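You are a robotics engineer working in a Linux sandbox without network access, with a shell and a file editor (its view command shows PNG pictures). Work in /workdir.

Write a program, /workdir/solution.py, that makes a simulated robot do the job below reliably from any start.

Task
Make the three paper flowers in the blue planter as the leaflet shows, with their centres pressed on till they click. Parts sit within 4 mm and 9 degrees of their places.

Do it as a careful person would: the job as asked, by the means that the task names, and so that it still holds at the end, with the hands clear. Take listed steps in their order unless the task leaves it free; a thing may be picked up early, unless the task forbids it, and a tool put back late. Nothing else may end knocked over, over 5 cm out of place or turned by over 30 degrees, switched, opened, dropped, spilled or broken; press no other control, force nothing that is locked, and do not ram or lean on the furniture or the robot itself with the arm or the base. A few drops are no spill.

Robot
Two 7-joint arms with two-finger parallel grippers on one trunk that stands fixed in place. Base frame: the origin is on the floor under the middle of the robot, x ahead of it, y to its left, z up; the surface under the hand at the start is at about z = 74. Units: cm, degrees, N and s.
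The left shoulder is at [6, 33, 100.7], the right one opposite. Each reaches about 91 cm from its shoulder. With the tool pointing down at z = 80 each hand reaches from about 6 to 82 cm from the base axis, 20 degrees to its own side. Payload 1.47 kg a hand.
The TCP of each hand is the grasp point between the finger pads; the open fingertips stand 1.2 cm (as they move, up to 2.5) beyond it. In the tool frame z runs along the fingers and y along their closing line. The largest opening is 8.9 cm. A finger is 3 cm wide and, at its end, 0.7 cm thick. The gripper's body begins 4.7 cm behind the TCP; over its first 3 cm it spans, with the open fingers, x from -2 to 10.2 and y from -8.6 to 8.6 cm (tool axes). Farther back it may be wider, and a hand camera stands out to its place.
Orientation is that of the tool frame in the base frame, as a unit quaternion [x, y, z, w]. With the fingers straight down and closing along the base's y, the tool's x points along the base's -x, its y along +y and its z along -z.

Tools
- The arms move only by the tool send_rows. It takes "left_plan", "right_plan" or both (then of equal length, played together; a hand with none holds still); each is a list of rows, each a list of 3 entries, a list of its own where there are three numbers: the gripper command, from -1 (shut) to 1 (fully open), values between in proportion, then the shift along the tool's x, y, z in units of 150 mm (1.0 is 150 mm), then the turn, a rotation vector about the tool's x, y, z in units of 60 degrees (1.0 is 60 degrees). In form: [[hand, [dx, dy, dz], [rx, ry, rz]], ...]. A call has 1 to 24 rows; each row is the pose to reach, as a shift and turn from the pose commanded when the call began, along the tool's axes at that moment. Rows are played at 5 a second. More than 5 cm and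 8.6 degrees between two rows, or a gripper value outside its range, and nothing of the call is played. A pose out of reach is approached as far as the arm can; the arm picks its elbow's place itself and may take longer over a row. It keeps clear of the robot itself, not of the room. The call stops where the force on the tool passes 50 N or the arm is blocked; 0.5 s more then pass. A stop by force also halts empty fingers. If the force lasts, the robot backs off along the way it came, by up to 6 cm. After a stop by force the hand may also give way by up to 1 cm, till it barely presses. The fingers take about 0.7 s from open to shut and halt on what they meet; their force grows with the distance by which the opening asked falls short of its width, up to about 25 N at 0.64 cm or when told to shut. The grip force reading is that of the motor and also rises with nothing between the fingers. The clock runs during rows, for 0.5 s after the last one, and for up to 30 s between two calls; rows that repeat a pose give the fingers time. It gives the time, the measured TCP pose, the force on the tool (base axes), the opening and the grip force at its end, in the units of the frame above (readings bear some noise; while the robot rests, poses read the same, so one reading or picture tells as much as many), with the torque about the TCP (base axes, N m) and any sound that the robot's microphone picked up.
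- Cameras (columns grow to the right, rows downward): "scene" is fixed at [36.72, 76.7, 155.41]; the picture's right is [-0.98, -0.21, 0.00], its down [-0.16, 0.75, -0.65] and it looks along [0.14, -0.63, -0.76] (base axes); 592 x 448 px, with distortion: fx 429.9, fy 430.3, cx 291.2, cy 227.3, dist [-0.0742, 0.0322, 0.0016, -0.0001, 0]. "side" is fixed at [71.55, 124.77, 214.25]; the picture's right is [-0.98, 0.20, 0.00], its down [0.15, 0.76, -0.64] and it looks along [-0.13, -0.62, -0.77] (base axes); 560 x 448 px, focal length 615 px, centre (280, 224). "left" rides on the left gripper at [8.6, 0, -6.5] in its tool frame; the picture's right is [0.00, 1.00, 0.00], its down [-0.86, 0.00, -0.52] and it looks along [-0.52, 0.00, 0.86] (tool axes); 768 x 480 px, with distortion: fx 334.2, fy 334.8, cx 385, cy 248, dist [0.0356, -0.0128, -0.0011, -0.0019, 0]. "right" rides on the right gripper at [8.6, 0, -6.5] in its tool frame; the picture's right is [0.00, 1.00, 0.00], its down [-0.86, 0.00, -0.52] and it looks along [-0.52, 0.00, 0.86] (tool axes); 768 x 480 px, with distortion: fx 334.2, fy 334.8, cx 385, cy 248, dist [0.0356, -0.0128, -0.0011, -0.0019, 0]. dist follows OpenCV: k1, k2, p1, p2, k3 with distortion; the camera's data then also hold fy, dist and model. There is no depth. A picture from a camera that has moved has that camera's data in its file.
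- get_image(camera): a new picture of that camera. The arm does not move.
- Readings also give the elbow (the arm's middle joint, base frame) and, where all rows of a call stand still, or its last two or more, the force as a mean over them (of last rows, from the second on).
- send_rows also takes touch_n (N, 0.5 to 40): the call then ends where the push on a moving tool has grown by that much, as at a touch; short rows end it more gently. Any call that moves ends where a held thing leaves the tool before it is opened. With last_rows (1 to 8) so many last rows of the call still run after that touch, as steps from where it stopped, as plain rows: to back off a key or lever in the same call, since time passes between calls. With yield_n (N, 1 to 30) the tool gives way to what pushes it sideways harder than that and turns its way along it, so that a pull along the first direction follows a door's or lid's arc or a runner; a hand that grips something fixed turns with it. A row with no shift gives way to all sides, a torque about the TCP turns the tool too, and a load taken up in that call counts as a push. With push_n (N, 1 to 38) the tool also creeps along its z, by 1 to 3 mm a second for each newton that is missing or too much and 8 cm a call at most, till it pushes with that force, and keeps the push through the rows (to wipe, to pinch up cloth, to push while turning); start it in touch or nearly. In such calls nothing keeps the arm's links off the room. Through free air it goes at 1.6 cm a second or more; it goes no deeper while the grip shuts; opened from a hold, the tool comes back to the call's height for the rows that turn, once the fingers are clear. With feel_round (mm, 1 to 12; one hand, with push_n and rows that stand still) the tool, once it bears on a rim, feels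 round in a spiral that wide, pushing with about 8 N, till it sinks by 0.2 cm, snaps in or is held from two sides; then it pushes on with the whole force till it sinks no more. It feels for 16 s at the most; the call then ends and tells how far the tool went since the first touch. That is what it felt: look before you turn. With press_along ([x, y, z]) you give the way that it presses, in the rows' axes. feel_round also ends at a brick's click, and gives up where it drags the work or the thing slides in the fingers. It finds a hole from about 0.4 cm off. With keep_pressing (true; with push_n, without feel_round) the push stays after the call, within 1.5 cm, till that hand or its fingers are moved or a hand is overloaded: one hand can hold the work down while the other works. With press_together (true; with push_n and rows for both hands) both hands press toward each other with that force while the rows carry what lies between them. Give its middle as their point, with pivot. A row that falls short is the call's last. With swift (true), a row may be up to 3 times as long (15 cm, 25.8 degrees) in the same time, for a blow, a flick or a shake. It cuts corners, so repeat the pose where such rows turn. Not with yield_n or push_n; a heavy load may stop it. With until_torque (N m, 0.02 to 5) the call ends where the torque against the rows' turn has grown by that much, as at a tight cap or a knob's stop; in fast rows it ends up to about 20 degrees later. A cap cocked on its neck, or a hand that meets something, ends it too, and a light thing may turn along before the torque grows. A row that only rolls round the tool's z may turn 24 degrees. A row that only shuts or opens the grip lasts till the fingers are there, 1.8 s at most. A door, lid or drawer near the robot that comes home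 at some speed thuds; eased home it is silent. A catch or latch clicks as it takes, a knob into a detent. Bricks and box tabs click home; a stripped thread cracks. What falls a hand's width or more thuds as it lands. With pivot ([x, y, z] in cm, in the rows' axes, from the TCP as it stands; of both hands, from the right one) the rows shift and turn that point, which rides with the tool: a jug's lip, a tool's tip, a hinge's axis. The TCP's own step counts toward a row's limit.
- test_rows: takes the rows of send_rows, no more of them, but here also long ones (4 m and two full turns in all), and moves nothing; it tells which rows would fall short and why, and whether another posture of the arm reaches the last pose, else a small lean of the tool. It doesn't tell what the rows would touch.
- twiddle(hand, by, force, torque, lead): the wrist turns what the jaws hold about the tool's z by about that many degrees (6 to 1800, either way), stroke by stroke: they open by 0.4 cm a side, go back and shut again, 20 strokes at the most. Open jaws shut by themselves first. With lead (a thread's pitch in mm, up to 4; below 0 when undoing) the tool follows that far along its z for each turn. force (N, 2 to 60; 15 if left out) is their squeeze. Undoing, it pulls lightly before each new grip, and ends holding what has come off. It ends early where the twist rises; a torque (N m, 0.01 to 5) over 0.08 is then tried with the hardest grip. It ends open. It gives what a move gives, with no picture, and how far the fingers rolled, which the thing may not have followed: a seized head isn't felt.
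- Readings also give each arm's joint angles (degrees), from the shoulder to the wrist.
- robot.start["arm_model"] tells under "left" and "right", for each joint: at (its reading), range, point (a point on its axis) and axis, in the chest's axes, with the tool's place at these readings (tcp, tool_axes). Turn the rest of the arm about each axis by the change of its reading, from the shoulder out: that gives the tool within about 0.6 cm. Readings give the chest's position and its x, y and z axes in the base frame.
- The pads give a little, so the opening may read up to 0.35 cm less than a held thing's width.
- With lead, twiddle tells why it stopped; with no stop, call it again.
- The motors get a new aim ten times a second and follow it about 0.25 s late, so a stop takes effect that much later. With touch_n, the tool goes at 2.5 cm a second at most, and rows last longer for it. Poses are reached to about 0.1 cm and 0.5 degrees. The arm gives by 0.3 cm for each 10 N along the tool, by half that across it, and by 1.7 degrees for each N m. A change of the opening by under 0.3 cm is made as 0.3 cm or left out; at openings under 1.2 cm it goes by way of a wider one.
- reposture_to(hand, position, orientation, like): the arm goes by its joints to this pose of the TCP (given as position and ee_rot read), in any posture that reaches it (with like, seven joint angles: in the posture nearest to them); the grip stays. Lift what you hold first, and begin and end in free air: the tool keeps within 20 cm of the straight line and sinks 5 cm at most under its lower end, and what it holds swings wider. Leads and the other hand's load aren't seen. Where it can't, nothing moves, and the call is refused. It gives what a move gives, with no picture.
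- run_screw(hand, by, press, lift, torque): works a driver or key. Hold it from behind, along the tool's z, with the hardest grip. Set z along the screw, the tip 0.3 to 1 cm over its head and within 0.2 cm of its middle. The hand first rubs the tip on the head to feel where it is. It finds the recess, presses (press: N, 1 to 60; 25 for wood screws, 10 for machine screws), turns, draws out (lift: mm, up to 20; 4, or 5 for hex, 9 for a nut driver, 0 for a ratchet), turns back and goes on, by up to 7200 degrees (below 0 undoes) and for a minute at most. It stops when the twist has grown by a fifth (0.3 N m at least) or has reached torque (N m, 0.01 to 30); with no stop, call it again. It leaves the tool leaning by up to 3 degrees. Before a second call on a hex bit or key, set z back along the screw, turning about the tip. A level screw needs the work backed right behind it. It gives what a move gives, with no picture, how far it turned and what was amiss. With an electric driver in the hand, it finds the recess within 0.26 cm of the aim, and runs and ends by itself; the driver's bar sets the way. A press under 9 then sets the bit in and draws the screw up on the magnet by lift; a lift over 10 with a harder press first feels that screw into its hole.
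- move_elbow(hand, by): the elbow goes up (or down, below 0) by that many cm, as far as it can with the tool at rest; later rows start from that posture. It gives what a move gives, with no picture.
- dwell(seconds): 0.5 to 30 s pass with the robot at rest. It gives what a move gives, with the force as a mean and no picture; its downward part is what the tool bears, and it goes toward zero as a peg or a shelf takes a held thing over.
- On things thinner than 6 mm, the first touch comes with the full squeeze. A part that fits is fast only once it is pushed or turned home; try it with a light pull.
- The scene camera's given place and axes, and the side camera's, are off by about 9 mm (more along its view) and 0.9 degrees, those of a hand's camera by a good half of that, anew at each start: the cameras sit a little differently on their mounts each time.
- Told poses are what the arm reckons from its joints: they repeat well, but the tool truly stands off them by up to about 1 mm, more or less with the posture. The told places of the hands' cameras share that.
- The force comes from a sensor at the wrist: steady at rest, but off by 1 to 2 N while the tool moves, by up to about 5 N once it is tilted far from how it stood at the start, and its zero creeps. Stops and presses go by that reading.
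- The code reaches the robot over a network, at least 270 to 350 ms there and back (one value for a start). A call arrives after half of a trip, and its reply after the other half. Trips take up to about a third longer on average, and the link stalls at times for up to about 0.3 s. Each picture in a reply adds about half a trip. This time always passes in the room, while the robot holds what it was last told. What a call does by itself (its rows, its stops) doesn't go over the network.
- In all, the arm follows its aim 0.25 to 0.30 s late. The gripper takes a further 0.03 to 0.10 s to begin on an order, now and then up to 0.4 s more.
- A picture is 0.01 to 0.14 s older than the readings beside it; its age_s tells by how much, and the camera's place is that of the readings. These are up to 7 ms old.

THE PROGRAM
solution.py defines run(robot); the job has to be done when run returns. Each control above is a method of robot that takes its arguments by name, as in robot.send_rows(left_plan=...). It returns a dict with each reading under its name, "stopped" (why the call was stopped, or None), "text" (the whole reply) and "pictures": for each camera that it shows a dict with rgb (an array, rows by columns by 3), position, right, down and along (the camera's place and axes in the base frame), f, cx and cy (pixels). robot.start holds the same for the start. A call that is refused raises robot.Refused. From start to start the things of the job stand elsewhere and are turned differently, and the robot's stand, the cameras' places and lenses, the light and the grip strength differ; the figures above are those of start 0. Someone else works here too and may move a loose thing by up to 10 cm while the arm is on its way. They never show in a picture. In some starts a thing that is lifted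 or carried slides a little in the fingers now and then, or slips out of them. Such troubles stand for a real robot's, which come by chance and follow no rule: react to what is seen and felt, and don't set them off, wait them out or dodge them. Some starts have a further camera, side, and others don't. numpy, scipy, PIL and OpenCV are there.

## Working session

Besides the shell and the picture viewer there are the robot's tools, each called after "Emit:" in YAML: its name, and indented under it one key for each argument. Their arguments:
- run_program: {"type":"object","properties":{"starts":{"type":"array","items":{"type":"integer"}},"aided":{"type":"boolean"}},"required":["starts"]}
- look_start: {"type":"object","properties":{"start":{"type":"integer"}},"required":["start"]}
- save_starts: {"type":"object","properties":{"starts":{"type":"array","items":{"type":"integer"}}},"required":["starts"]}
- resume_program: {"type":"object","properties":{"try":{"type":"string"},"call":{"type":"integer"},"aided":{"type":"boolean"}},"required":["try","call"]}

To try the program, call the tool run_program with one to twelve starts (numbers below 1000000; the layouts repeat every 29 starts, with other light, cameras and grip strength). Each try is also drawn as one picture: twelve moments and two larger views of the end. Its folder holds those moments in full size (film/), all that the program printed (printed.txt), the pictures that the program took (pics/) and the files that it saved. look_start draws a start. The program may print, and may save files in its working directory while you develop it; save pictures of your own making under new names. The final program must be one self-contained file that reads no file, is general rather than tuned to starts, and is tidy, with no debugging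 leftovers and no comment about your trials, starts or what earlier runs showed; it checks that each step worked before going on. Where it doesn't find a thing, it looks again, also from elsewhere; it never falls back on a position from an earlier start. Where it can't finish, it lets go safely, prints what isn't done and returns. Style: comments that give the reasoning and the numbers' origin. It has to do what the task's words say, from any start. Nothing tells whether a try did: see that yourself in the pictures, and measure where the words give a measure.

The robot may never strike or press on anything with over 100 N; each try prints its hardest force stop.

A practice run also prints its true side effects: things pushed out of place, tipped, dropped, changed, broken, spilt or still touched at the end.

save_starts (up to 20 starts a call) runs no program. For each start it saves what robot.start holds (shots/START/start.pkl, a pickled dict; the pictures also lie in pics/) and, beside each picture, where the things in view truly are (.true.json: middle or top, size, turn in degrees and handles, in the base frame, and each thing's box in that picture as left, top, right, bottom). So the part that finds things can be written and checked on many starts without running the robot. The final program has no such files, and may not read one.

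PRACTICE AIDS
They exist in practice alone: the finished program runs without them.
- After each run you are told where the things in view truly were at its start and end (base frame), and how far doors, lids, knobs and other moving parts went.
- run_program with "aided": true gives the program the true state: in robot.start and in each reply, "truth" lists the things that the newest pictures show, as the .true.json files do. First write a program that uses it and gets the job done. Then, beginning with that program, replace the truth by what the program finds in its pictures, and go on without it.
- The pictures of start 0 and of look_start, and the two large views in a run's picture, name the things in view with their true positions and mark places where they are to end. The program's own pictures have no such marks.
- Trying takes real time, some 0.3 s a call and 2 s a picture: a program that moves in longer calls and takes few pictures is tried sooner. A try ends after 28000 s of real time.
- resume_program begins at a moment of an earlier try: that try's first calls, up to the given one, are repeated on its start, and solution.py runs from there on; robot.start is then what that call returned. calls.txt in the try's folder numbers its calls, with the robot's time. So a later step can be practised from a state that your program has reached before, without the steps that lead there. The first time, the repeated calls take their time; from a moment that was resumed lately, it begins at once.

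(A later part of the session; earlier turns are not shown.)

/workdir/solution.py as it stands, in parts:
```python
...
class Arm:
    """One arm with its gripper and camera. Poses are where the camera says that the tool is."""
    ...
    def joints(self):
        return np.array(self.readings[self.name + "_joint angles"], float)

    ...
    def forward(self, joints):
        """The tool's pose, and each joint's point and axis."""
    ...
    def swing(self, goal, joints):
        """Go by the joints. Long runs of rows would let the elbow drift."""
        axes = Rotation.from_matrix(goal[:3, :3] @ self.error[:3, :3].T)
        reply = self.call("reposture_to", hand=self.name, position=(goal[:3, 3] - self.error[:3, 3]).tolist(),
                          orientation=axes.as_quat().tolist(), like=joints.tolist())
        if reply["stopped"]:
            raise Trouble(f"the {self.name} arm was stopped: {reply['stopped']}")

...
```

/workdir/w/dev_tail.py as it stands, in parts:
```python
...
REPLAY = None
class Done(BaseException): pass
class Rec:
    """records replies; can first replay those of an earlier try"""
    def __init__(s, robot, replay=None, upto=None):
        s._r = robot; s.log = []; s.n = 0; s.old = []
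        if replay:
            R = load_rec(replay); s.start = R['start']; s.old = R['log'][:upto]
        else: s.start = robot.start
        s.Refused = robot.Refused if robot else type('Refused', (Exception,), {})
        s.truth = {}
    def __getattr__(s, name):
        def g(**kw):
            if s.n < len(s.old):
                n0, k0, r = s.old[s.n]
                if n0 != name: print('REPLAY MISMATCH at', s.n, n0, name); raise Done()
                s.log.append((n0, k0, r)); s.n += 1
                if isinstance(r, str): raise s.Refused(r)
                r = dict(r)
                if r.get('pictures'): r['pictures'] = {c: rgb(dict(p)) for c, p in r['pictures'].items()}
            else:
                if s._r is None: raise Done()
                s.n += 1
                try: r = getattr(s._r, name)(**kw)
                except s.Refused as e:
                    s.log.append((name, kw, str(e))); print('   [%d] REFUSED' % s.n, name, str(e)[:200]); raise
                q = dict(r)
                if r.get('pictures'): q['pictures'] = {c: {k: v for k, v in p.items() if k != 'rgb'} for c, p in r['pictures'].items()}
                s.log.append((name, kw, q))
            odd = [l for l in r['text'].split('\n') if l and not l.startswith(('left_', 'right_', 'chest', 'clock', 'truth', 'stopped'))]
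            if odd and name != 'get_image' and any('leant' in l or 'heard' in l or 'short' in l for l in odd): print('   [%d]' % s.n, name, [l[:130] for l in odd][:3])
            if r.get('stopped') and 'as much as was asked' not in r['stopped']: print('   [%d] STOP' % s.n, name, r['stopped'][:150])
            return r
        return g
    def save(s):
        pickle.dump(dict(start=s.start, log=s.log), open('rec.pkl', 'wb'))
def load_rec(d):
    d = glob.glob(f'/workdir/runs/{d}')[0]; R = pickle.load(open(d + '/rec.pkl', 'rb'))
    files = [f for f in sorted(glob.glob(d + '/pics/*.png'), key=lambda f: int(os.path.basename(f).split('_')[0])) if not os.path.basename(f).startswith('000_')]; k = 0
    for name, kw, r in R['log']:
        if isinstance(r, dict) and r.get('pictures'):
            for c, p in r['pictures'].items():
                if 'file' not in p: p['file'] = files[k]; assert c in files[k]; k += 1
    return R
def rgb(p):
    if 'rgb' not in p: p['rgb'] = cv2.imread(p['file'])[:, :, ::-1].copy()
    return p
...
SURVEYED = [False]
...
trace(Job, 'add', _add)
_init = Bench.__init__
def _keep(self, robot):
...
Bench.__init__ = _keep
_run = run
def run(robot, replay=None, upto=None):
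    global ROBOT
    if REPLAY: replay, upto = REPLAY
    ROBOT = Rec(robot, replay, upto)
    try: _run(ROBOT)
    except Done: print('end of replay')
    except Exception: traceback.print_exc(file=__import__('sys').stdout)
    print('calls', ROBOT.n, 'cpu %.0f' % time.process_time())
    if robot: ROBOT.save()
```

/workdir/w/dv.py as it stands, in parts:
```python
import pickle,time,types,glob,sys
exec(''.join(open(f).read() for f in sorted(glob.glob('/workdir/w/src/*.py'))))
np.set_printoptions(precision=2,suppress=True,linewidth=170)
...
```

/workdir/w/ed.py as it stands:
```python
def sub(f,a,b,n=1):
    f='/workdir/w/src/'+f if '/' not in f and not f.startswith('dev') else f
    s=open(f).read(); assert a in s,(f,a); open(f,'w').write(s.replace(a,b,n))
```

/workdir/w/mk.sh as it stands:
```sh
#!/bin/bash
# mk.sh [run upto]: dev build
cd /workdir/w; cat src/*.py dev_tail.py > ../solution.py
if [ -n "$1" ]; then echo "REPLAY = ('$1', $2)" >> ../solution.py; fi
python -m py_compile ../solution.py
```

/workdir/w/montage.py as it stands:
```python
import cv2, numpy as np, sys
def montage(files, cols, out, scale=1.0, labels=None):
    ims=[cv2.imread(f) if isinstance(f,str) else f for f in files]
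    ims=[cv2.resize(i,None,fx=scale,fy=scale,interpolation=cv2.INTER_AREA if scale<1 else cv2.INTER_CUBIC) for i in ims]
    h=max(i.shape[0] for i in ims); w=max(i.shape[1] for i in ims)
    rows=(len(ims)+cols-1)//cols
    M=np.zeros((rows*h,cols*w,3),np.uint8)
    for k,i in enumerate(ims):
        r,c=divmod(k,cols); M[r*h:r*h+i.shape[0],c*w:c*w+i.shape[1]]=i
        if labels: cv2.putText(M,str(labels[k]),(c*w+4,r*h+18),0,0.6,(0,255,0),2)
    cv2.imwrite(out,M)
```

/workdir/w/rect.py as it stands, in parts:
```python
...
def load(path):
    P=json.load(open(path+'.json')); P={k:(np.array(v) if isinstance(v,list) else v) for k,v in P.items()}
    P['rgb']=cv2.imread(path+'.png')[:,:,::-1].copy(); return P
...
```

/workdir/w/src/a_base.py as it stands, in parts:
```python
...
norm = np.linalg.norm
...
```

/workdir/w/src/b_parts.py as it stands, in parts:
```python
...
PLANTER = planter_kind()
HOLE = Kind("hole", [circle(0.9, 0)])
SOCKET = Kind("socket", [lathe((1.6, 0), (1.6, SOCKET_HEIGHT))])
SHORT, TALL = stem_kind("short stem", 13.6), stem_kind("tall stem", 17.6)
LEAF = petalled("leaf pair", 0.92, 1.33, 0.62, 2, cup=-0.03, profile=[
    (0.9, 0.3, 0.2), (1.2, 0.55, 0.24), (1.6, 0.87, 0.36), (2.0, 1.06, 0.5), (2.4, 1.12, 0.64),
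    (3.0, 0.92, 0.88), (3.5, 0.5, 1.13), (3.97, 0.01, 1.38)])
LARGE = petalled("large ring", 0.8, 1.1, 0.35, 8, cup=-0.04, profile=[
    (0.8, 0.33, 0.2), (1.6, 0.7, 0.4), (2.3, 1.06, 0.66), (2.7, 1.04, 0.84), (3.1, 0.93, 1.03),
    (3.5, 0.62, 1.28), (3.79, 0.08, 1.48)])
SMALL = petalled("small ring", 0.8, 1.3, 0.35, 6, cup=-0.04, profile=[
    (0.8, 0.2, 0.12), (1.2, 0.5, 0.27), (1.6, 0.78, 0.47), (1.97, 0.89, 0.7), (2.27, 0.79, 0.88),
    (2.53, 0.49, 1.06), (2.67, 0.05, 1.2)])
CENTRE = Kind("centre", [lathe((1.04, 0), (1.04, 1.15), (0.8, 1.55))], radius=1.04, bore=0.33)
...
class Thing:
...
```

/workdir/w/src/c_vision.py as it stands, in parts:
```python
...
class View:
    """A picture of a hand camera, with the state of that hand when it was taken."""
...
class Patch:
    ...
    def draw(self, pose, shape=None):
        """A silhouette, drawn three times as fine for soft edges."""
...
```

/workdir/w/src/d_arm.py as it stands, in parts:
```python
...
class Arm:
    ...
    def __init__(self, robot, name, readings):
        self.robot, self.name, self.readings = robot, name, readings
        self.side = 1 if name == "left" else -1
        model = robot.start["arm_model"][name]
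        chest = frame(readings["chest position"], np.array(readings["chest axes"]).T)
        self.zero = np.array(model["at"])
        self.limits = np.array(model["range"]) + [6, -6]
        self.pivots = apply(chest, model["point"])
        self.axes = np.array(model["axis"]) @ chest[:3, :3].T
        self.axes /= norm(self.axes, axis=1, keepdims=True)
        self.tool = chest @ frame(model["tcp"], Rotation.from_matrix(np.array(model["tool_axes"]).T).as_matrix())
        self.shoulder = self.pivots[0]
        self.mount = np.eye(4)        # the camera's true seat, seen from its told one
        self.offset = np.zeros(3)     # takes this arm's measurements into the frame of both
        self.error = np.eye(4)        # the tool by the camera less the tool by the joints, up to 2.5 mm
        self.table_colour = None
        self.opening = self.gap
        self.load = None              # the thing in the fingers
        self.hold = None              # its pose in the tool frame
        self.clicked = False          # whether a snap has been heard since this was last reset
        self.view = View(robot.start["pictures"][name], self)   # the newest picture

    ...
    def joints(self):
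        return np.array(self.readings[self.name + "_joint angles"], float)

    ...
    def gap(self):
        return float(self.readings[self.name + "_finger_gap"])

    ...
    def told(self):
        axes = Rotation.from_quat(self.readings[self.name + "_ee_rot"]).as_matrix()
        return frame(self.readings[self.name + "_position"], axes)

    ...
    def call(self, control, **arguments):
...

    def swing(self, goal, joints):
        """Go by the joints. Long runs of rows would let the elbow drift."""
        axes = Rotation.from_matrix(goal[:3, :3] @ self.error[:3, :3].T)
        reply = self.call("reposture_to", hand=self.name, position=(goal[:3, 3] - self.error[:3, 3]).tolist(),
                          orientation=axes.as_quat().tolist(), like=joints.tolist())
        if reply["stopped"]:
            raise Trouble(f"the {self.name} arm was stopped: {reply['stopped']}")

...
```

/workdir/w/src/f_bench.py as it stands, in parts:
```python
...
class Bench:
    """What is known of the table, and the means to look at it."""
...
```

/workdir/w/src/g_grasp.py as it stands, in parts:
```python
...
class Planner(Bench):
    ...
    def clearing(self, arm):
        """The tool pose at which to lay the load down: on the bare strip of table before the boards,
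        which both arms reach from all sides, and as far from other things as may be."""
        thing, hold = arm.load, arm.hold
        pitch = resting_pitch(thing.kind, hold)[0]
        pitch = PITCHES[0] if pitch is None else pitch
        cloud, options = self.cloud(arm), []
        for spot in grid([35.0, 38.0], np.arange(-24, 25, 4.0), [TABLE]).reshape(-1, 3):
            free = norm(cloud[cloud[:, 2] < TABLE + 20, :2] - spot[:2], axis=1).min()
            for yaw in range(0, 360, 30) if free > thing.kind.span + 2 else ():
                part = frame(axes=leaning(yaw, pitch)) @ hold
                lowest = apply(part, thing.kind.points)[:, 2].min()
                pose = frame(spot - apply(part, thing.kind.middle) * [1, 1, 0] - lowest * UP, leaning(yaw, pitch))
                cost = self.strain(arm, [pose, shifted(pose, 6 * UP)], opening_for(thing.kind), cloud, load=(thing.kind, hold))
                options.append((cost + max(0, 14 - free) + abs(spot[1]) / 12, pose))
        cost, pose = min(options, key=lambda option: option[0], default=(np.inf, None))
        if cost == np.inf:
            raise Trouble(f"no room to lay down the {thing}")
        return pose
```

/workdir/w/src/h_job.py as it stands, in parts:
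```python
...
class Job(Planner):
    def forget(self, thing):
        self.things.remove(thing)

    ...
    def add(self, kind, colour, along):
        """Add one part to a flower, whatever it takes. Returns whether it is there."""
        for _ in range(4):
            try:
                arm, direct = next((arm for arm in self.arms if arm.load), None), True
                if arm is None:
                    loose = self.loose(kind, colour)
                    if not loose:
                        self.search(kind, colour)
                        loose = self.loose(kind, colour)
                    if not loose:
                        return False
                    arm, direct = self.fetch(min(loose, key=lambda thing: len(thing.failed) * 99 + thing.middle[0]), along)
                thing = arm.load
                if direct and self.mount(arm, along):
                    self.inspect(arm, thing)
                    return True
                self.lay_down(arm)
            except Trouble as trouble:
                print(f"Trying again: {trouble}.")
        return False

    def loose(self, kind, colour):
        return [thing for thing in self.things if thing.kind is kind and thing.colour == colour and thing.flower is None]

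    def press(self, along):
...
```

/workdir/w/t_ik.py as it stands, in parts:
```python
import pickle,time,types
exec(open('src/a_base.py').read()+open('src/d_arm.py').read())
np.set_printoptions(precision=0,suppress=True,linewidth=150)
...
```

```bash
cd /workdir/runs/015_start3; cut -c1-200 printed.txt | tail -n +21
```

```text
[59] choose: green short stem [50. 23.] cost 3.3 right (225, -30, True)
[64] refine: 2v green short stem  [49.82 23.43 74.86] y-0 t0 mf 0.00 | err [-0.08 -0.08  0.06] yaw 0 tilt 0
[64] choose: green short stem [50. 23.] cost 3.3 right (225, -30, True)
[66] refine: 1v green short stem  [49.84 23.45 74.85] y-0 t0 mf 0.00 | err [-0.08 -0.05  0.05] yaw 0 tilt 0
[70] take: gap 1.08 above plan -0.03 F [ 0.1 -0.7  1.4]
[72] refine: 1v green short stem  [49.97 23.53 80.69] y-2 t1 mf 0.00 | err [-0.08 -0.06 -0.01] yaw 0 tilt 0
[72] check_hold: waist [ 0.02 -0.02  0.6 ] lean -29.3 roll 0.2 gap 1.08
[79] find_way_in: entry [53.41 -4.32 78.7 ] less hole [-0.07  0.05] axis [0. 0. 1.]
[79] refine: 1v green short stem  [ 54.55 -11.79  76.11] y-9 t1 mf 0.00 | err [-0.15 -0.05  0.1 ] yaw 0 tilt 1
[79] check_hold: waist [ 0.03 -0.01  0.59] lean -30.5 roll -0.0 gap 1.08
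[84] refine: 1v green short stem  [53.47 -4.2  79.76] y-10 t1 mf 0.00 | err [-0.1  -0.03  0.05] yaw 0 tilt 1
[84] check_hold: waist [ 0.03 -0.    0.59] lean -30.1 roll -0.4 gap 1.08
[89] slide: gone 3.41/3.50 off [0. 0.] F [ 0.7 -0.9  2.4]
[95] refine: 2v green short stem  [53.41 -4.36 75.32] y-10 t0 mf 0.00 | err [-0.11 -0.13  0.11] yaw 0 tilt 0
[95] inspect: green short stem errors [0.12 0.07 0.  ] clock 175.9 cpu 18

[95] choose: green short stem [60. 23.] cost 3.3 right (225, -30, True)
[101] refine: 2v green short stem  [60.45 23.4  74.78] y-2 t0 mf 0.00 | err [-0.07 -0.08 -0.02] yaw 0 tilt 0
[101] choose: green short stem [60. 23.] cost 3.3 right (225, -30, True)
[103] refine: 1v green short stem  [60.46 23.45 74.78] y-3 t0 mf 0.00 | err [-0.06 -0.05 -0.02] yaw 0 tilt 0
[107] take: gap 1.08 above plan -0.06 F [-0.2 -1.4  1.6]
[109] refine: 1v green short stem  [60.45 23.53 80.61] y-4 t1 mf 0.00 | err [-0.04 -0.03  0.01] yaw 0 tilt 0
[109] check_hold: waist [-0.   -0.02  0.53] lean -29.3 roll -0.1 gap 1.08
[114] find_way_in: entry [53.37 13.24 78.7 ] less hole [-0.04  0.01] axis [0. 0. 1.]
[114] refine: 1v green short stem  [48.15  4.83 76.32] y-7 t1 mf 0.00 | err [-0.17 -0.06  0.02] yaw 0 tilt 1
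[114] check_hold: waist [-0.02 -0.02  0.53] lean -30.5 roll -0.0 gap 1.08
[119] refine: 1v green short stem  [53.47 13.35 79.69] y-9 t1 mf 0.00 | err [-0.12 -0.08  0.08] yaw 0 tilt 1
[119] check_hold: waist [ 0.01 -0.01  0.52] lean -30.3 roll -0.2 gap 1.08
[124] slide: gone 3.46/3.50 off [0. 0.] F [ 0.3 -0.9  1.5]
[130] refine: 2v green short stem  [53.42 13.25 75.33] y-10 t0 mf 0.00 | err [-0.11 -0.12  0.12] yaw 0 tilt 0
[130] inspect: green short stem errors [0.13 0.02 0.  ] clock 238.1 cpu 19

[130] choose: green tall stem [71. 23.] cost 3.5 left (165, -30, True)
[136] refine: 2v green tall stem   [71.02 23.45 74.81] y0 t0 mf 0.00 | err [-0.1  -0.08  0.01] yaw 0 tilt 0
[136] choose: green tall stem [71. 23.] cost 3.5 left (165, -30, True)
[138] refine: 1v green tall stem   [71.03 23.44 74.81] y-0 t0 mf 0.00 | err [-0.07 -0.08  0.01] yaw 0 tilt 0
[142] take: gap 1.08 above plan -0.05 F [-0.1  0.6  0.5]
[144] refine: 1v green tall stem   [71.11 23.32 80.62] y-6 t1 mf 0.01 | err [-0.02 -0.19 -0.08] yaw 0 tilt 0
[144] check_hold: waist [-0.03  0.07  0.64] lean -29.4 roll 0.4 gap 1.08
[150] find_way_in: entry [53.41  4.46 78.7 ] less hole [-0.03  0.03] axis [0. 0. 1.]
[150] refine: 1v green tall stem   [44.92 -0.45 79.16] y-31 t1 mf 0.00 | err [-0.13 -0.   -0.05] yaw 0 tilt 1
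[150] check_hold: waist [-0.05  0.06  0.61] lean -30.3 roll 0.3 gap 1.08
[153] refine: 1v green tall stem   [53.42  4.41 79.7 ] y-33 t0 mf 0.00 | err [-0.12 -0.14 -0.02] yaw 0 tilt 0
[153] check_hold: waist [-0.05  0.07  0.62] lean -29.7 roll 0.0 gap 1.08
[158] slide: gone 3.46/3.50 off [0. 0.] F [-0.2  0.6  1.1]
[164] refine: 2v green tall stem   [53.43  4.46 75.35] y-30 t0 mf 0.00 | err [-0.08 -0.03  0.14] yaw 0 tilt 0
[164] inspect: green tall stem errors [0.15 0.03 0.  ] clock 300.5 cpu 22

[164] choose: green leaf pair [ 44. -35.] cost 11.6 right (30, -25, False)
[170] refine: 2v green leaf pair   [ 44.53 -35.04  74.28] y40 t17 mf 0.03 | err [-0.07 -0.09 -0.05] yaw 0 tilt 19
[170] choose: green leaf pair [ 44. -35.] cost 11.6 right (30, -25, False)
[172] refine: 1v green leaf pair   [ 44.56 -35.07  74.28] y40 t17 mf 0.07 | err [-0.05 -0.12 -0.05] yaw 0 tilt 19
[176] take: gap 1.77 above plan 0.29 F [-0.7  0.1 -1. ]
[178] refine: 1v green leaf pair   [ 44.47 -35.05  77.43] y43 t18 mf 0.12 | err [-0.01 -0.06  0.1 ] yaw 0 tilt 18
[178] check_hold: waist [-1.06 -0.02  2.28] lean -42.4 roll -0.2 gap 1.77
   [180] REFUSED reposture_to it found no way there; nothing moved
Trying again: reposture_to was refused: it found no way there; nothing moved.
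   [181] REFUSED reposture_to it found no way there; nothing moved
Trying again: reposture_to was refused: it found no way there; nothing moved.
   [182] REFUSED reposture_to it found no way there; nothing moved
Trying again: reposture_to was refused: it found no way there; nothing moved.
   [183] REFUSED reposture_to it found no way there; nothing moved
Trying again: reposture_to was refused: it found no way there; nothing moved.
end of replay
calls 183 cpu 26
```

```bash
cd /workdir/w; cat > rp.py <<'EOF'
# offline replay: python rp.py RUN [upto] ; leaves JOB, ROBOT
import sys
exec(''.join(open(f).read() for f in sorted(__import__('glob').glob('/workdir/w/src/*.py')))+open('/workdir/w/dev_tail.py').read())
from montage import montage
def show(p,pose,z=3):
    im=np.exp(p.tones+p.view.arm.table_colour)[...,:3]; g=im[...,2]; im=np.stack([im[...,1]*g,g,im[...,0]*g],-1)-4
    im=255*(np.clip(im,0,255)/255)**0.7*(0.45+0.55*p.weight[...,None])
    im=cv2.resize(im.astype(np.uint8),None,fx=z,fy=z,interpolation=cv2.INTER_CUBIC)
    for a,c in((p.seen,(255,255,0)),(p.draw(pose),(0,0,255))):
        m=(cv2.resize(a,None,fx=z,fy=z,interpolation=cv2.INTER_LINEAR)>0.5).astype(np.uint8)
        cv2.drawContours(im,cv2.findContours(m,cv2.RETR_LIST,cv2.CHAIN_APPROX_NONE)[0],-1,c,1)
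    return im
def replay(d,upto=None,quiet=True):
    import io,contextlib
    with contextlib.redirect_stdout(io.StringIO() if quiet else sys.stdout): run(None,d,upto)
    return JOB
def calls(d,a,b):
    R=load_rec(d)
    for i,(n,kw,r) in list(enumerate(R['log'],1))[a-1:b]:
        h=kw.get('hand') or kw.get('camera') or ('left' if 'left_plan' in kw else 'right')
        o={k:(np.round(v,1).tolist() if not isinstance(v,str) else v) for k,v in kw.items() if not k.endswith('_plan') and k!='hand'}
        if isinstance(r,str): print(i,n,h,o,'REFUSED',r[:300])
        elif n=='get_image': print(i,n,os.path.basename(r['pictures'][h]['file']))
        else: print(i,n,h,len(kw.get(h+'_plan',[])),{k:v for k,v in o.items() if k not in('position','orientation')},r[h+'_position'],'J',np.round(r[h+'_joint angles']).astype(int).tolist(),'F',r[h+'_force'],'gap',r[h+'_finger_gap'],(r['stopped'] or '')[:18],r.get('heard',''))
EOF
python -c "
exec(open('rp.py').read())
calls('015_start3',164,181)"
```

```text
164 get_image 197_left.png
165 send_rows right 2 {} [32.04, -34.89, 101.96] J [-4, -44, 0, 145, 0, 79, -4] F [0.0, -0.4, -0.3] gap 2.39  
166 reposture_to left 0 {'like': [-4.4, -44.2, -0.0, 144.8, 0.0, 79.4, -4.4]} [31.98, 35.18, 102.08] J [-4, -44, 0, 145, 0, 79, -4] F [0.3, 0.3, 0.0] gap 2.89  
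167 reposture_to right 0 {'like': [12.0, 14.2, -0.1, 123.3, -8.2, 66.6, 166.7]} [43.93, -27.87, 82.19] J [10, 14, 2, 123, -9, 67, 167] F [-0.9, -0.2, -1.2] gap 2.39  
168 get_image 202_right.png
169 send_rows right 6 {} [50.43, -39.01, 82.25] J [2, 23, -4, 111, -12, 68, 155] F [-0.6, 0.2, -1.3] gap 2.39  
170 get_image 204_right.png
171 send_rows right 3 {} [44.28, -35.0, 81.66] J [5, 14, -2, 125, -12, 64, 161] F [-0.7, -0.1, -1.1] gap 2.39  
172 get_image 206_right.png
173 send_rows right 1 {} [44.33, -35.16, 81.05] J [5, 15, -3, 125, -11, 63, 160] F [-0.5, 0.2, -1.3] gap 2.39  
174 send_rows right 6 {'touch_n': 3.0} [44.34, -35.07, 78.75] J [6, 18, -3, 126, -12, 60, 161] F [-0.6, 0.2, -1.1] gap 2.39  
175 send_rows right 14 {'touch_n': 2.0} [44.4, -35.12, 77.66] J [6, 19, -3, 126, -12, 58, 161] F [-0.5, 0.2, -1.1] gap 2.39 stopped in row 13  
176 send_rows right 2 {} [44.4, -35.13, 77.68] J [5, 19, -3, 126, -12, 58, 161] F [-0.7, 0.1, -1.0] gap 1.77  
177 send_rows right 5 {} [44.34, -35.11, 80.69] J [6, 15, -3, 126, -12, 62, 160] F [-0.6, 0.1, -1.5] gap 1.77  
178 get_image 213_right.png
179 send_rows right 2 {} [44.37, -35.1, 83.65] J [6, 12, -3, 124, -11, 67, 159] F [-0.6, 0.1, -1.7] gap 1.77  
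180 reposture_to right {'position': [34.7, 7.4, 96.2], 'orientation': [0.8, 0.5, 0.3, -0.2], 'like': [62.7, -11.5, -3.2, 149.4, 34.0, -0.4, -34.7]} REFUSED it found no way there; nothing moved
181 reposture_to right {'position': [49.6, -11.6, 91.1], 'orientation': [0.5, 0.8, 0.2, -0.3], 'like': [8.0, 13.8, 0.9, 115.2, 43.7, 70.3, -126.4]} REFUSED it found no way there; nothing moved
```

```bash
cd /workdir/w; cat > x1.py <<'EOF'
def run(robot):
    R = load_rec('015_start3'); rd = dict(R['start']); rd.update(robot.start)
    import types
    arm = Arm(types.SimpleNamespace(start=R['start']), 'right', rd); arm.robot = robot; arm.opening = 1.2
    print(list(robot.start)[:40])
    j0 = arm.joints
    def go(j, like=True):
        p = arm.forward(np.array(j, float))[0]
        try:
            c = arm.readings['clock']; arm.swing(p, np.array(j, float)); print('ok  ', np.round(j), '->', arm.joints.round(), 't %.1f' % (arm.readings['clock'] - c)); return True
        except Trouble as e: print('FAIL', np.round(j), p[:3, 3], str(e)[-50:]); return False
    for d in (285, 240, 200, 180, 150):
        if go(j0 - [0, 0, 0, 0, 0, 0, d]): go(j0); break
    A = np.array([8.0, 13.8, 0.9, 115.2, 43.7, 70.3, -126.4]); B = np.array([62.7, -11.5, -3.2, 149.4, 34.0, -0.4, -34.7])
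    for T in (A, B):
        for k in (1, 2, 3): go(j0 + (T - j0) * k / 3)
        go(j0) or (go((j0 + arm.joints) / 2) and go(j0))
EOF
cat src/*.py dev_tail.py x1.py > ../solution.py
```

```text
(no output)
```

Emit:
resume_program:
  try: "015_start3"
  call: 179

```text
start 3: the program ran to its end; ended at 371 s after 13 calls; force stops 0; side effects: none; picture: runs/016_start3/film.png
truly, at the start (base frame, cm): flower planter middle [53.5, 4.5, 76.3], turned -90.0 degrees; short stem middle [49.9, 23.5, 81.6], turned 90.0 degrees; leaf pair middle [44.4, -35.0, 75.0], turned 40.0 degrees; large petal ring middle [45.8, 32.5, 75.5], turned 123.0 degrees; small petal ring middle [56.3, -20.0, 75.4], turned -40.0 degrees; tall stem middle [71.1, 23.5, 83.6], turned 90.0 degrees; leaf pair middle [51.5, -44.2, 74.7], turned -24.0 degrees; large petal ring middle [71.1, 34.5, 75.5], turned 90.0 degrees; small petal ring middle [45.8, -26.7, 75.4], turned -13.0 degrees; short stem middle [60.5, 23.5, 81.6], turned 90.0 degrees; leaf pair middle [56.3, -35.6, 75.5], turned 179.0 degrees; large petal ring middle [60.5, 34.5, 75.5], turned 90.0 degrees; small petal ring middle [68.1, -24.8, 75.5], turned 147.0 degrees; flower centre middle [61.0, -9.4, 74.8], turned -20.0 degrees; flower centre middle [60.5, -1.1, 74.8], turned 42.0 degrees; flower centre middle [69.9, 7.6, 74.8], turned -130.0 degrees
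truly, at the end (base frame, cm): flower planter middle [53.5, 4.5, 76.3], turned -90.0 degrees; short stem middle [53.5, -4.2, 82.0], turned 81.0 degrees; leaf pair middle [30.6, 3.3, 74.7], turned -16.0 degrees; large petal ring middle [45.8, 32.5, 75.5], turned 123.0 degrees; small petal ring middle [56.3, -20.0, 75.4], turned -40.0 degrees; tall stem middle [53.5, 4.5, 84.0], turned 69.0 degrees; leaf pair middle [51.5, -44.2, 74.7], turned -24.0 degrees; large petal ring middle [71.1, 34.5, 75.5], turned 90.0 degrees; small petal ring middle [45.8, -26.7, 75.4], turned -13.0 degrees; short stem middle [53.5, 13.4, 82.0], turned 81.0 degrees; leaf pair middle [56.3, -35.6, 75.5], turned 179.0 degrees; large petal ring middle [60.5, 34.5, 75.5], turned 90.0 degrees; small petal ring middle [68.1, -24.8, 75.5], turned 147.0 degrees; flower centre middle [61.0, -9.4, 74.8], turned -20.0 degrees; flower centre middle [60.5, -1.1, 74.8], turned 42.0 degrees; flower centre middle [69.9, 7.6, 74.8], turned -130.0 degrees
['stopped', 'text', 'clock', 'left_position', 'left_ee_rot', 'left_force', 'left_torque', 'left_finger_gap', 'left_grasp_force', 'left_joint angles', 'left_elbow', 'right_position', 'right_ee_rot', 'right_force', 'right_torque', 'right_finger_gap', 'right_grasp_force', 'right_joint angles', 'right_elbow', "right joints allow a turn about the tool's z of", 'chest position', 'chest axes', 'pictures', 'arm_model']
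FAIL [   6.   12.   -3.  124.  -11.   67. -126.] [ 44.35 -35.13  83.63]  was refused: it found no way there; nothing moved
ok   [  6.  12.  -3. 124. -11.  67. -81.] -> [  6.  12.  -3. 124. -11.  67. -81.] t 6.2
ok   [  6.  12.  -3. 124. -11.  67. 159.] -> [  5.  12.  -2. 124. -12.  67. 160.] t 5.8
ok   [  6.  12.  -2. 121.   7.  68.  64.] -> [  6.  13.  -2. 121.   7.  68.  64.] t 3.0
ok   [  7.  13.  -0. 118.  25.  69. -31.] -> [  6.  13.   1. 118.  25.  69. -31.] t 2.9
ok   [   8.   14.    1.  115.   44.   70. -126.] -> [   7.   14.    2.  115.   44.   70. -126.] t 3.0
FAIL [  6.  12.  -3. 124. -11.  67. 159.] [ 44.36 -35.12  83.63]  was refused: it found no way there; nothing moved
ok   [  6.  13.  -0. 120.  16.  68.  16.] -> [  6.  13.  -0. 120.  16.  69.  16.] t 4.4
ok   [  6.  12.  -3. 124. -11.  67. 159.] -> [  2.  12.   1. 124. -12.  67. 159.] t 4.0
ok   [ 25.   4.  -3. 133.   4.  44.  94.] -> [ 17.   4.   5. 133.   3.  44.  95.] t 2.3
ok   [ 44.  -4.  -3. 141.  19.  22.  30.] -> [ 43.  -4.  -2. 141.  19.  22.  30.] t 2.4
FAIL [ 63. -12.  -3. 149.  34.  -0. -35.] [34.68  7.34 96.24] e tool; the commanded pose is now the measured one
ok   [  6.  12.  -3. 124. -11.  67. 159.] -> [  7.  12.  -4. 124. -11.  66. 159.] t 3.8
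```

```bash
cd /workdir/runs/016_start3; tail -5 calls.txt; ls; ls pics | tail -3; cd /workdir/w; python - <<'EOF'
from ed import sub
sub('d_arm.py','''        self.shoulder = self.pivots[0]
''','''        self.limits[5, 0] = 10        # at 0 the wrist's first and last joints line up, and it turns wildly
        self.shoulder = self.pivots[0]
''')
sub('d_arm.py','''    def swing(self, goal, joints):
        """Go by the joints. Long runs of rows would let the elbow drift."""
        axes = Rotation.from_matrix(goal[:3, :3] @ self.error[:3, :3].T)
        reply = self.call("reposture_to", hand=self.name, position=(goal[:3, 3] - self.error[:3, 3]).tolist(),
                          orientation=axes.as_quat().tolist(), like=joints.tolist())
        if reply["stopped"]:''','''    def swing(self, goal, joints, splits=2):
        """Go by the joints, as long runs of rows would let the elbow drift. The robot refuses
        very wide swings, which are then made in halves."""
        axes = Rotation.from_matrix(goal[:3, :3] @ self.error[:3, :3].T)
        try:
            reply = self.call("reposture_to", hand=self.name, position=(goal[:3, 3] - self.error[:3, 3]).tolist(),
                              orientation=axes.as_quat().tolist(), like=joints.tolist())
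        except Trouble:
            if not splits:
                raise
            halfway = (self.joints + joints) / 2
            self.swing(self.forward(halfway)[0], halfway, splits - 1)
            return self.swing(goal, joints, splits - 1)
        if reply["stopped"]:''')
sub('g_grasp.py','max(0, 14 - free) + abs(spot[1]) / 12','max(0, 14 - free) + abs(spot[1]) / 15 + norm(spot - thing.middle) / 20')
sub('h_job.py','''                print(f"Trying again: {trouble}.")
''','''                print(f"Trying again: {trouble}.")
                for arm in self.arms:
                    if arm.load and arm.gap < 2 * arm.load.kind.radius - 0.4:
                        self.forget(arm.load)
                        arm.load = None
''')
EOF
./mk.sh 015_start3 179
```

```text
186 361.1 s reposture_to
187 363.4 s reposture_to
188 365.8 s reposture_to
189 367.5 s reposture_to
190 371.3 s reposture_to
calls.txt
film
film.png
printed.txt
solution.pyls: cannot access 'pics': No such file or directory
```

Emit:
resume_program:
  try: "015_start3"
  call: 179
  aided: true

```text
start 3: the program ran to its end; ended at 332 s after 0 calls; force stops 0; side effects: flowers leaves0 is still touched; picture: runs/017_start3/film.png
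truly, at the start (base frame, cm): flower planter middle [53.5, 4.5, 76.3], turned -90.0 degrees; short stem middle [49.9, 23.5, 81.6], turned 90.0 degrees; leaf pair middle [44.4, -35.0, 75.0], turned 40.0 degrees; large petal ring middle [45.8, 32.5, 75.5], turned 123.0 degrees; small petal ring middle [56.3, -20.0, 75.4], turned -40.0 degrees; tall stem middle [71.1, 23.5, 83.6], turned 90.0 degrees; leaf pair middle [51.5, -44.2, 74.7], turned -24.0 degrees; large petal ring middle [71.1, 34.5, 75.5], turned 90.0 degrees; small petal ring middle [45.8, -26.7, 75.4], turned -13.0 degrees; short stem middle [60.5, 23.5, 81.6], turned 90.0 degrees; leaf pair middle [56.3, -35.6, 75.5], turned 179.0 degrees; large petal ring middle [60.5, 34.5, 75.5], turned 90.0 degrees; small petal ring middle [68.1, -24.8, 75.5], turned 147.0 degrees; flower centre middle [61.0, -9.4, 74.8], turned -20.0 degrees; flower centre middle [60.5, -1.1, 74.8], turned 42.0 degrees; flower centre middle [69.9, 7.6, 74.8], turned -130.0 degrees
truly, at the end (base frame, cm): flower planter middle [53.5, 4.5, 76.3], turned -90.0 degrees; short stem middle [53.5, -4.2, 82.0], turned 81.0 degrees; leaf pair middle [44.4, -35.1, 81.0], turned 43.0 degrees; large petal ring middle [45.8, 32.5, 75.5], turned 123.0 degrees; small petal ring middle [56.3, -20.0, 75.4], turned -40.0 degrees; tall stem middle [53.5, 4.5, 84.0], turned 69.0 degrees; leaf pair middle [51.5, -44.2, 74.7], turned -24.0 degrees; large petal ring middle [71.1, 34.5, 75.5], turned 90.0 degrees; small petal ring middle [45.8, -26.7, 75.4], turned -13.0 degrees; short stem middle [53.5, 13.4, 82.0], turned 81.0 degrees; leaf pair middle [56.3, -35.6, 75.5], turned 179.0 degrees; large petal ring middle [60.5, 34.5, 75.5],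 turned 90.0 degrees; small petal ring middle [68.1, -24.8, 75.5], turned 147.0 degrees; flower centre middle [61.0, -9.4, 74.8], turned -20.0 degrees; flower centre middle [60.5, -1.1, 74.8], turned 42.0 degrees; flower centre middle [69.9, 7.6, 74.8], turned -130.0 degrees
 planter      [53.45  4.43 74.  ] y90 t0 mf 0.00 | err [-0.05 -0.07  0.05] yaw 0 tilt 0
[59] survey: 
     blue planter      [53.45  4.43 74.  ] y90 t0 mf 0.00 | err [-0.05 -0.07  0.05] yaw 0 tilt 0
     green short stem  [49.8  23.38 74.85] y0 t1 mf 0.02 | err [-0.06 -0.07  0.05] yaw 0 tilt 0
     green tall stem   [70.99 23.42 74.79] y0 t0 mf 0.02 | err [-0.12 -0.04 -0.01] yaw 0 tilt 0
     green short stem  [60.39 23.42 74.8 ] y-1 t1 mf 0.03 | err [-0.08 -0.02  0.  ] yaw 0 tilt 0
     green leaf pair   [ 56.28 -35.7   74.72] y-1 t1 mf 0.05 | err [-0.03 -0.1  -0.08] yaw 0 tilt 0
     green leaf pair   [ 51.41 -44.32  73.91] y156 t3 mf 0.05 | err [-0.08 -0.09 -0.09] yaw 0 tilt 0
     green leaf pair   [ 44.52 -35.1   74.32] y40 t17 mf 0.03 | err [-0.09 -0.15 -0.02] yaw 0 tilt 19
     pink large ring   [45.68 32.4  74.73] y33 t1 mf 0.03 | err [-0.11 -0.09 -0.02] yaw 0 tilt 0
     pink large ring   [60.41 34.43 74.75] y0 t0 mf 0.03 | err [-0.08 -0.07 -0.  ] yaw 0 tilt 0
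     purple large ring [71.03 34.43 74.68] y0 t0 mf 0.07 | err [-0.06 -0.07 -0.07] yaw 0 tilt 0
     white small ring  [ 56.24 -20.06  74.82] y20 t1 mf 0.08 | err [-0.05 -0.06  0.07] yaw 0 tilt 0
     white small ring  [ 68.1  -24.95  74.83] y27 t3 mf 0.07 | err [-0.03 -0.14 -0.02] yaw 0 tilt 2
     orange small ring [ 45.73 -26.77  74.77] y47 t2 mf 0.16 | err [-0.06 -0.09  0.02] yaw -0 tilt 0
     yellow centre     [60.99 -9.5  74.08] y7 t0 mf 0.08 | err [-0.01 -0.1   0.08] yaw 0 tilt 0
     yellow centre     [69.91  7.54 73.92] y-8 t0 mf 0.03 | err [ 0.01 -0.06 -0.08] yaw 0 tilt 0
     yellow centre     [60.5  -1.23 74.  ] y11 t0 mf 0.02 | err [-0.   -0.13  0.  ] yaw 0 tilt 0
 room 5506 clock 98.2
[59] choose: green short stem [50. 23.] cost 3.6 right (225, -30, True)
[64] refine: 2v green short stem  [49.82 23.43 74.86] y-0 t0 mf 0.00 | err [-0.08 -0.08  0.06] yaw 0 tilt 0
[64] choose: green short stem [50. 23.] cost 3.6 right (240, -30, True)
[66] refine: 1v green short stem  [49.84 23.45 74.85] y-0 t0 mf 0.00 | err [-0.08 -0.05  0.05] yaw 0 tilt 0
[70] take: gap 1.08 above plan -0.03 F [ 0.1 -0.7  1.4]
[72] refine: 1v green short stem  [49.97 23.53 80.69] y-2 t1 mf 0.00 | err [-0.08 -0.06 -0.01] yaw 0 tilt 0
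[72] check_hold: waist [ 0.02 -0.02  0.6 ] lean -29.3 roll 0.2 gap 1.08
Trying again: the right arm fell short: None.
Trying again: no way home for the right arm.
Trying again: no way home for the right arm.
Trying again: no way home for the right arm.
end of replay
calls 74 cpu 20
```

```bash
cd /workdir/runs/017_start3; cut -c1-200 printed.txt | awk '/^\[178\]/{p=1} p' | grep -v "^\[17[0-7]"
```

```text
(no output)
```

```bash
cd /workdir/w; python - <<'EOF'
s=open('dev_tail.py').read()
a=s.index('class Rec:'); b=s.index('def load_rec')
s=s[:a]+'''class Rec:
    """records replies"""
    def __init__(s, robot, n=0, start=None):
        s._r = robot; s.log = []; s.n = s.n0 = n; s.start = start or robot.start; s.snaps = []; s.rooms = []
        s.Refused = robot.Refused if robot else type('Refused', (Exception,), {})
    def __getattr__(s, name):
        def g(**kw):
            if s._r is None: raise Done()
            s.n += 1
            try: r = getattr(s._r, name)(**kw)
            except s.Refused as e:
                s.log.append((name, kw, str(e))); print('   [%d] REFUSED' % s.n, name, str(e)[:200]); raise
            q = dict(r)
            if r.get('pictures'): q['pictures'] = {c: {k: v for k, v in p.items() if k != 'rgb'} for c, p in r['pictures'].items()}
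            s.log.append((name, kw, q))
            odd = [l for l in r['text'].split('\\n') if l and not l.startswith(('left_', 'right_', 'chest', 'clock', 'truth', 'stopped'))]
            if odd and name != 'get_image' and any('leant' in l or 'heard' in l or 'short' in l for l in odd): print('   [%d]' % s.n, name, [l[:130] for l in odd][:3])
            if r.get('stopped') and 'as much as was asked' not in r['stopped']: print('   [%d] STOP' % s.n, name, r['stopped'][:150])
            return r
        return g
    def save(s):
        pickle.dump(dict(start=s.start, log=s.log, n0=s.n0, snaps=s.snaps, rooms=s.rooms, base=REPLAY), open('rec.pkl', 'wb'))
KINDS = {k.name: k for k in (PLANTER, SOCKET, HOLE, SHORT, TALL, LEAF, LARGE, SMALL, CENTRE)}
def _td(t): return copy.deepcopy(dict(vars(t), kind=t.kind.name))
def _dt(d):
    t = Thing(KINDS[d['kind']], d['colour'], d['pose']); vars(t).update(copy.deepcopy(d), kind=t.kind); return t
def snap(b, what, thing=None, views=(), **more):
    ix = lambda t: next((i for i, u in enumerate(b.things) if u is t), None)
    if not ROBOT.rooms or ROBOT.rooms[-1] is not b.room: ROBOT.rooms.append(b.room)
    ROBOT.snaps.append(dict(what=what, n=ROBOT.n, things=[_td(t) for t in b.things], planter=_td(b.planter), room=len(ROBOT.rooms) - 1,
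        readings={k: v for k, v in b.arms[0].readings.items() if k not in ('pictures', 'arm_model')},
        arms=[copy.deepcopy(dict({k: v for k, v in vars(a).items() if k not in ('robot', 'readings', 'view', 'load')}, load=ix(a.load))) for a in b.arms],
        thing=None if thing is None else ix(thing) if ix(thing) is not None else _td(thing),
        views=[(getattr(v, 'n', 0), v.arm.name, v.gap, ix(v.load), v.hold) for v in views], more=copy.deepcopy(more)))
def restore(R, S, robot):
    b = Job(robot); b.things = [_dt(d) for d in S['things']]; b.room = R['rooms'][S['room']]
    b.planter = b.things[0] if b.things else _dt(S['planter']); b.arms[0].readings.update(S['readings'])
    for a, d in zip(b.arms, S['arms']):
        lim = a.limits; vars(a).update(d); a.limits = lim; a.load = None if d['load'] is None else b.things[d['load']]
    A = {a.name: a for a in b.arms}; views = []
    for n, name, gap, load, hold in S['views']:
        v = View(rgb(R['log'][n - R['n0'] - 1][2]['pictures'][name]) if n else R['start']['pictures'][name], A[name]); v.n = n
        v.gap, v.load, v.hold = gap, None if load is None else b.things[load], hold; views.append(v)
    t = S['thing']
    return b, None if t is None else b.things[t] if isinstance(t, int) else _dt(t), views
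_vinit = View.__init__
def _vi(self, *a):
    _vinit(self, *a); self.n = ROBOT.n
View.__init__ = _vi
def before(cls, name, pre):
    f = getattr(cls, name)
    def g(self, *a, **k):
        pre(self, *a, **k); return f(self, *a, **k)
    setattr(cls, name, g)
before(Bench, 'refine', lambda b, t, views, spread, joint=None: snap(b, 'refine', t, views, spread=spread, joint=joint))
before(Bench, 'find_parts', lambda b, views: snap(b, 'find_parts', None, views))
before(Bench, 'map_room', lambda b, views: snap(b, 'map_room', None, views))
before(Bench, 'calibrate', lambda b, arm, views: snap(b, 'calibrate', None, views, arm=arm.name))
before(Job, 'add', lambda b, *a: snap(b, 'add'))
before(Job, 'press', lambda b, *a: snap(b, 'add'))
before(Job, 'fetch', lambda b, t, along: snap(b, 'fetch', t, along=along))
before(Job, 'mount', lambda b, arm, along: snap(b, 'mount', arm.load, along=along))
'''+s[b:]
a=s.index('_init = Bench.__init__')
s=s[:a]+'''_run = run
def run(robot):
    global ROBOT, Job
    ROBOT = Rec(robot)
    if REPLAY:
        R = load_rec(REPLAY[0]); S = [S for S in R['snaps'] if S['n'] == REPLAY[1] and S['what'] in ('add', 'mount', 'fetch')][0]
        ROBOT = Rec(robot, S['n'], R['start']); job = restore(R, S, ROBOT)[0]; job.arms[0].readings.update(robot.start)
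        job.survey = lambda: None; SURVEYED[0] = True; Job = lambda robot: job
    try: _run(ROBOT)
    except Done: print('cut short')
    except Exception: traceback.print_exc(file=__import__('sys').stdout)
    print('calls', ROBOT.n, 'cpu %.0f' % time.process_time())
    ROBOT.save()
'''
open('dev_tail.py','w').write(s)
s=open('rp.py').read()
a=s.index('def replay'); b=s.index('def calls')
s=s[:a]+'''def state(d,n,what='refine',k=0):
    global ROBOT
    R=load_rec(d) if isinstance(d,str) else d; S=[S for S in R['snaps'] if S['n']==n and S['what']==what][k]; ROBOT=Rec(None,n,R['start']); SURVEYED[0]=True
    return (*restore(R,S,ROBOT),S['more'])
'''+s[b:].replace("list(enumerate(R['log'],1))[a-1:b]","[(i,x) for i,x in enumerate(R['log'],1+R.get('n0',0)) if a<=i<=b]")
open('rp.py','w').write(s)
EOF
./mk.sh
```

```text
(no output)
```

Emit:
run_program:
  starts: [3]
  aided: true

```text
start 3: the program ran to its end; ended at 692 s after 395 calls; force stops 0; side effects: none; picture: runs/018_start3/film.png
truly, at the start (base frame, cm): flower planter middle [53.5, 4.5, 76.3], turned -90.0 degrees; short stem middle [49.9, 23.5, 81.6], turned 90.0 degrees; leaf pair middle [44.4, -35.0, 75.0], turned 40.0 degrees; large petal ring middle [45.8, 32.5, 75.5], turned 123.0 degrees; small petal ring middle [56.3, -20.0, 75.4], turned -40.0 degrees; tall stem middle [71.1, 23.5, 83.6], turned 90.0 degrees; leaf pair middle [51.5, -44.2, 74.7], turned -24.0 degrees; large petal ring middle [71.1, 34.5, 75.5], turned 90.0 degrees; small petal ring middle [45.8, -26.7, 75.4], turned -13.0 degrees; short stem middle [60.5, 23.5, 81.6], turned 90.0 degrees; leaf pair middle [56.3, -35.6, 75.5], turned 179.0 degrees; large petal ring middle [60.5, 34.5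, 75.5], turned 90.0 degrees; small petal ring middle [68.1, -24.8, 75.5], turned 147.0 degrees; flower centre middle [61.0, -9.4, 74.8], turned -20.0 degrees; flower centre middle [60.5, -1.1, 74.8], turned 42.0 degrees; flower centre middle [69.9, 7.6, 74.8], turned -130.0 degrees
truly, at the end (base frame, cm): flower planter middle [53.5, 4.6, 76.3], turned -90.0 degrees; short stem middle [53.6, -4.1, 82.0], turned 81.0 degrees; leaf pair middle [53.5, -4.2, 81.2], turned -55.0 degrees; large petal ring middle [45.8, 32.6, 75.5], turned 123.0 degrees; small petal ring middle [56.3, -20.0, 75.4], turned -40.0 degrees; tall stem middle [53.5, 4.6, 84.0], turned 58.0 degrees; leaf pair middle [51.5, -44.2, 74.7], turned -24.0 degrees; large petal ring middle [71.1, 34.5, 75.5], turned 90.0 degrees; small petal ring middle [45.8, -26.7, 75.4], turned -13.0 degrees; short stem middle [53.5, 13.4, 82.0], turned 99.0 degrees; leaf pair middle [56.3, -35.6, 75.5], turned 179.0 degrees; large petal ring middle [60.5, 34.5, 75.5], turned 90.0 degrees; small petal ring middle [68.1, -24.8, 75.5], turned 147.0 degrees; flower centre middle [61.0, -9.4, 74.8], turned -20.0 degrees; flower centre middle [60.5, -1.1, 74.8], turned 42.0 degrees; flower centre middle [69.9, 7.6, 74.8], turned -130.0 degrees
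 err [-0.08 -0.07  0.05] yaw 0 tilt 0
[308] find_way_in: entry [53.58 -4.22 88.8 ] less hole [0.1  0.14] axis [0.01 0.01 1.  ]
[308] refine: 1v green leaf pair   [ 49.97 -11.39  88.2 ] y-53 t1 mf 0.11 | err [-0.02 -0.1   0.09] yaw 0 tilt 1
[308] check_hold: waist [-1.01 -0.    2.12] lean -40.3 roll 0.2 gap 1.77
[313] refine: 1v green leaf pair   [53.59 -4.2  89.79] y-55 t1 mf 0.09 | err [-0.02 -0.08  0.07] yaw -1 tilt 1
[313] check_hold: waist [-1.03 -0.01  2.13] lean -41.2 roll -0.0 gap 1.77
[318] slide: gone 3.05/8.35 off [0. 0.] F [-1.5 -1.9  2.5]
[321] slide: gone 3.06/8.35 off [0.14 0.  ] F [-1.7 -1.9  2.2]
[324] slide: gone 3.06/8.35 off [-0.14  0.  ] F [-1.6 -1.9  2.3]
[327] slide: gone 3.05/8.35 off [0.07 0.12] F [-2.  -1.9  2.1]
[330] slide: gone 3.05/8.35 off [-0.07 -0.12] F [-1.5 -1.9  2.4]
[333] slide: gone 3.05/8.35 off [-0.07  0.12] F [-1.6 -1.8  2. ]
[336] slide: gone 3.06/8.35 off [ 0.07 -0.12] F [-1.8 -1.8  2.2]
[339] slide: gone 3.08/8.35 off [0.28 0.  ] F [-1.5 -1.8  1.9]
[342] slide: gone 3.06/8.35 off [0.23 0.16] F [-1.7 -1.8  2. ]
[345] slide: gone 3.08/8.35 off [0.09 0.27] F [-1.6 -2.   2.4]
[348] slide: gone 3.08/8.35 off [-0.09  0.27] F [-1.6 -2.   2.1]
[351] slide: gone 3.08/8.35 off [-0.23  0.16] F [-1.9 -1.9  2.2]
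[354] slide: gone 3.09/8.35 off [-0.28  0.  ] F [-1.5 -1.7  2.3]
[357] slide: gone 3.09/8.35 off [-0.23 -0.16] F [-1.4 -1.9  2.1]
[360] slide: gone 3.10/8.35 off [-0.09 -0.27] F [-1.7 -1.7  2. ]
[363] slide: gone 3.09/8.35 off [ 0.09 -0.27] F [-1.5 -1.7  2. ]
[366] slide: gone 3.08/8.35 off [ 0.23 -0.16] F [-1.8 -1.7  2. ]
Trying again: the green leaf pair did not go on.
[375] refine: 2v green short stem  [53.47 -4.27 75.32] y-7 t0 mf 0.00 | err [-0.07 -0.06  0.11] yaw 0 tilt 0
[375] find_way_in: entry [53.58 -4.25 88.8 ] less hole [0.09 0.12] axis [0.01 0.   1.  ]
[375] refine: 1v green leaf pair   [ 49.95 -11.16  88.02] y-46 t1 mf 0.14 | err [-0.05 -0.07 -0.01] yaw -1 tilt 2
[375] check_hold: waist [-1.1  -0.    2.06] lean -40.1 roll 0.1 gap 1.73
[380] refine: 1v green leaf pair   [53.66 -4.19 89.82] y-55 t1 mf 0.13 | err [-0.04 -0.09  0.12] yaw -1 tilt 1
[380] check_hold: waist [-1.05 -0.02  2.01] lean -40.9 roll 0.0 gap 1.73
[385] slide: gone 2.89/8.35 off [0. 0.] F [-1.5 -1.7  2.3]
[388] slide: gone 2.91/8.35 off [0.14 0.  ] F [-1.6 -1.8  2.8]
[393] slide: gone 8.10/8.35 off [-0.14  0.  ] F [-1.5 -1.9  2.2]
Trying again: no place from which the right arm can look at the green leaf pair.
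cut short
calls 395 cpu 38
```

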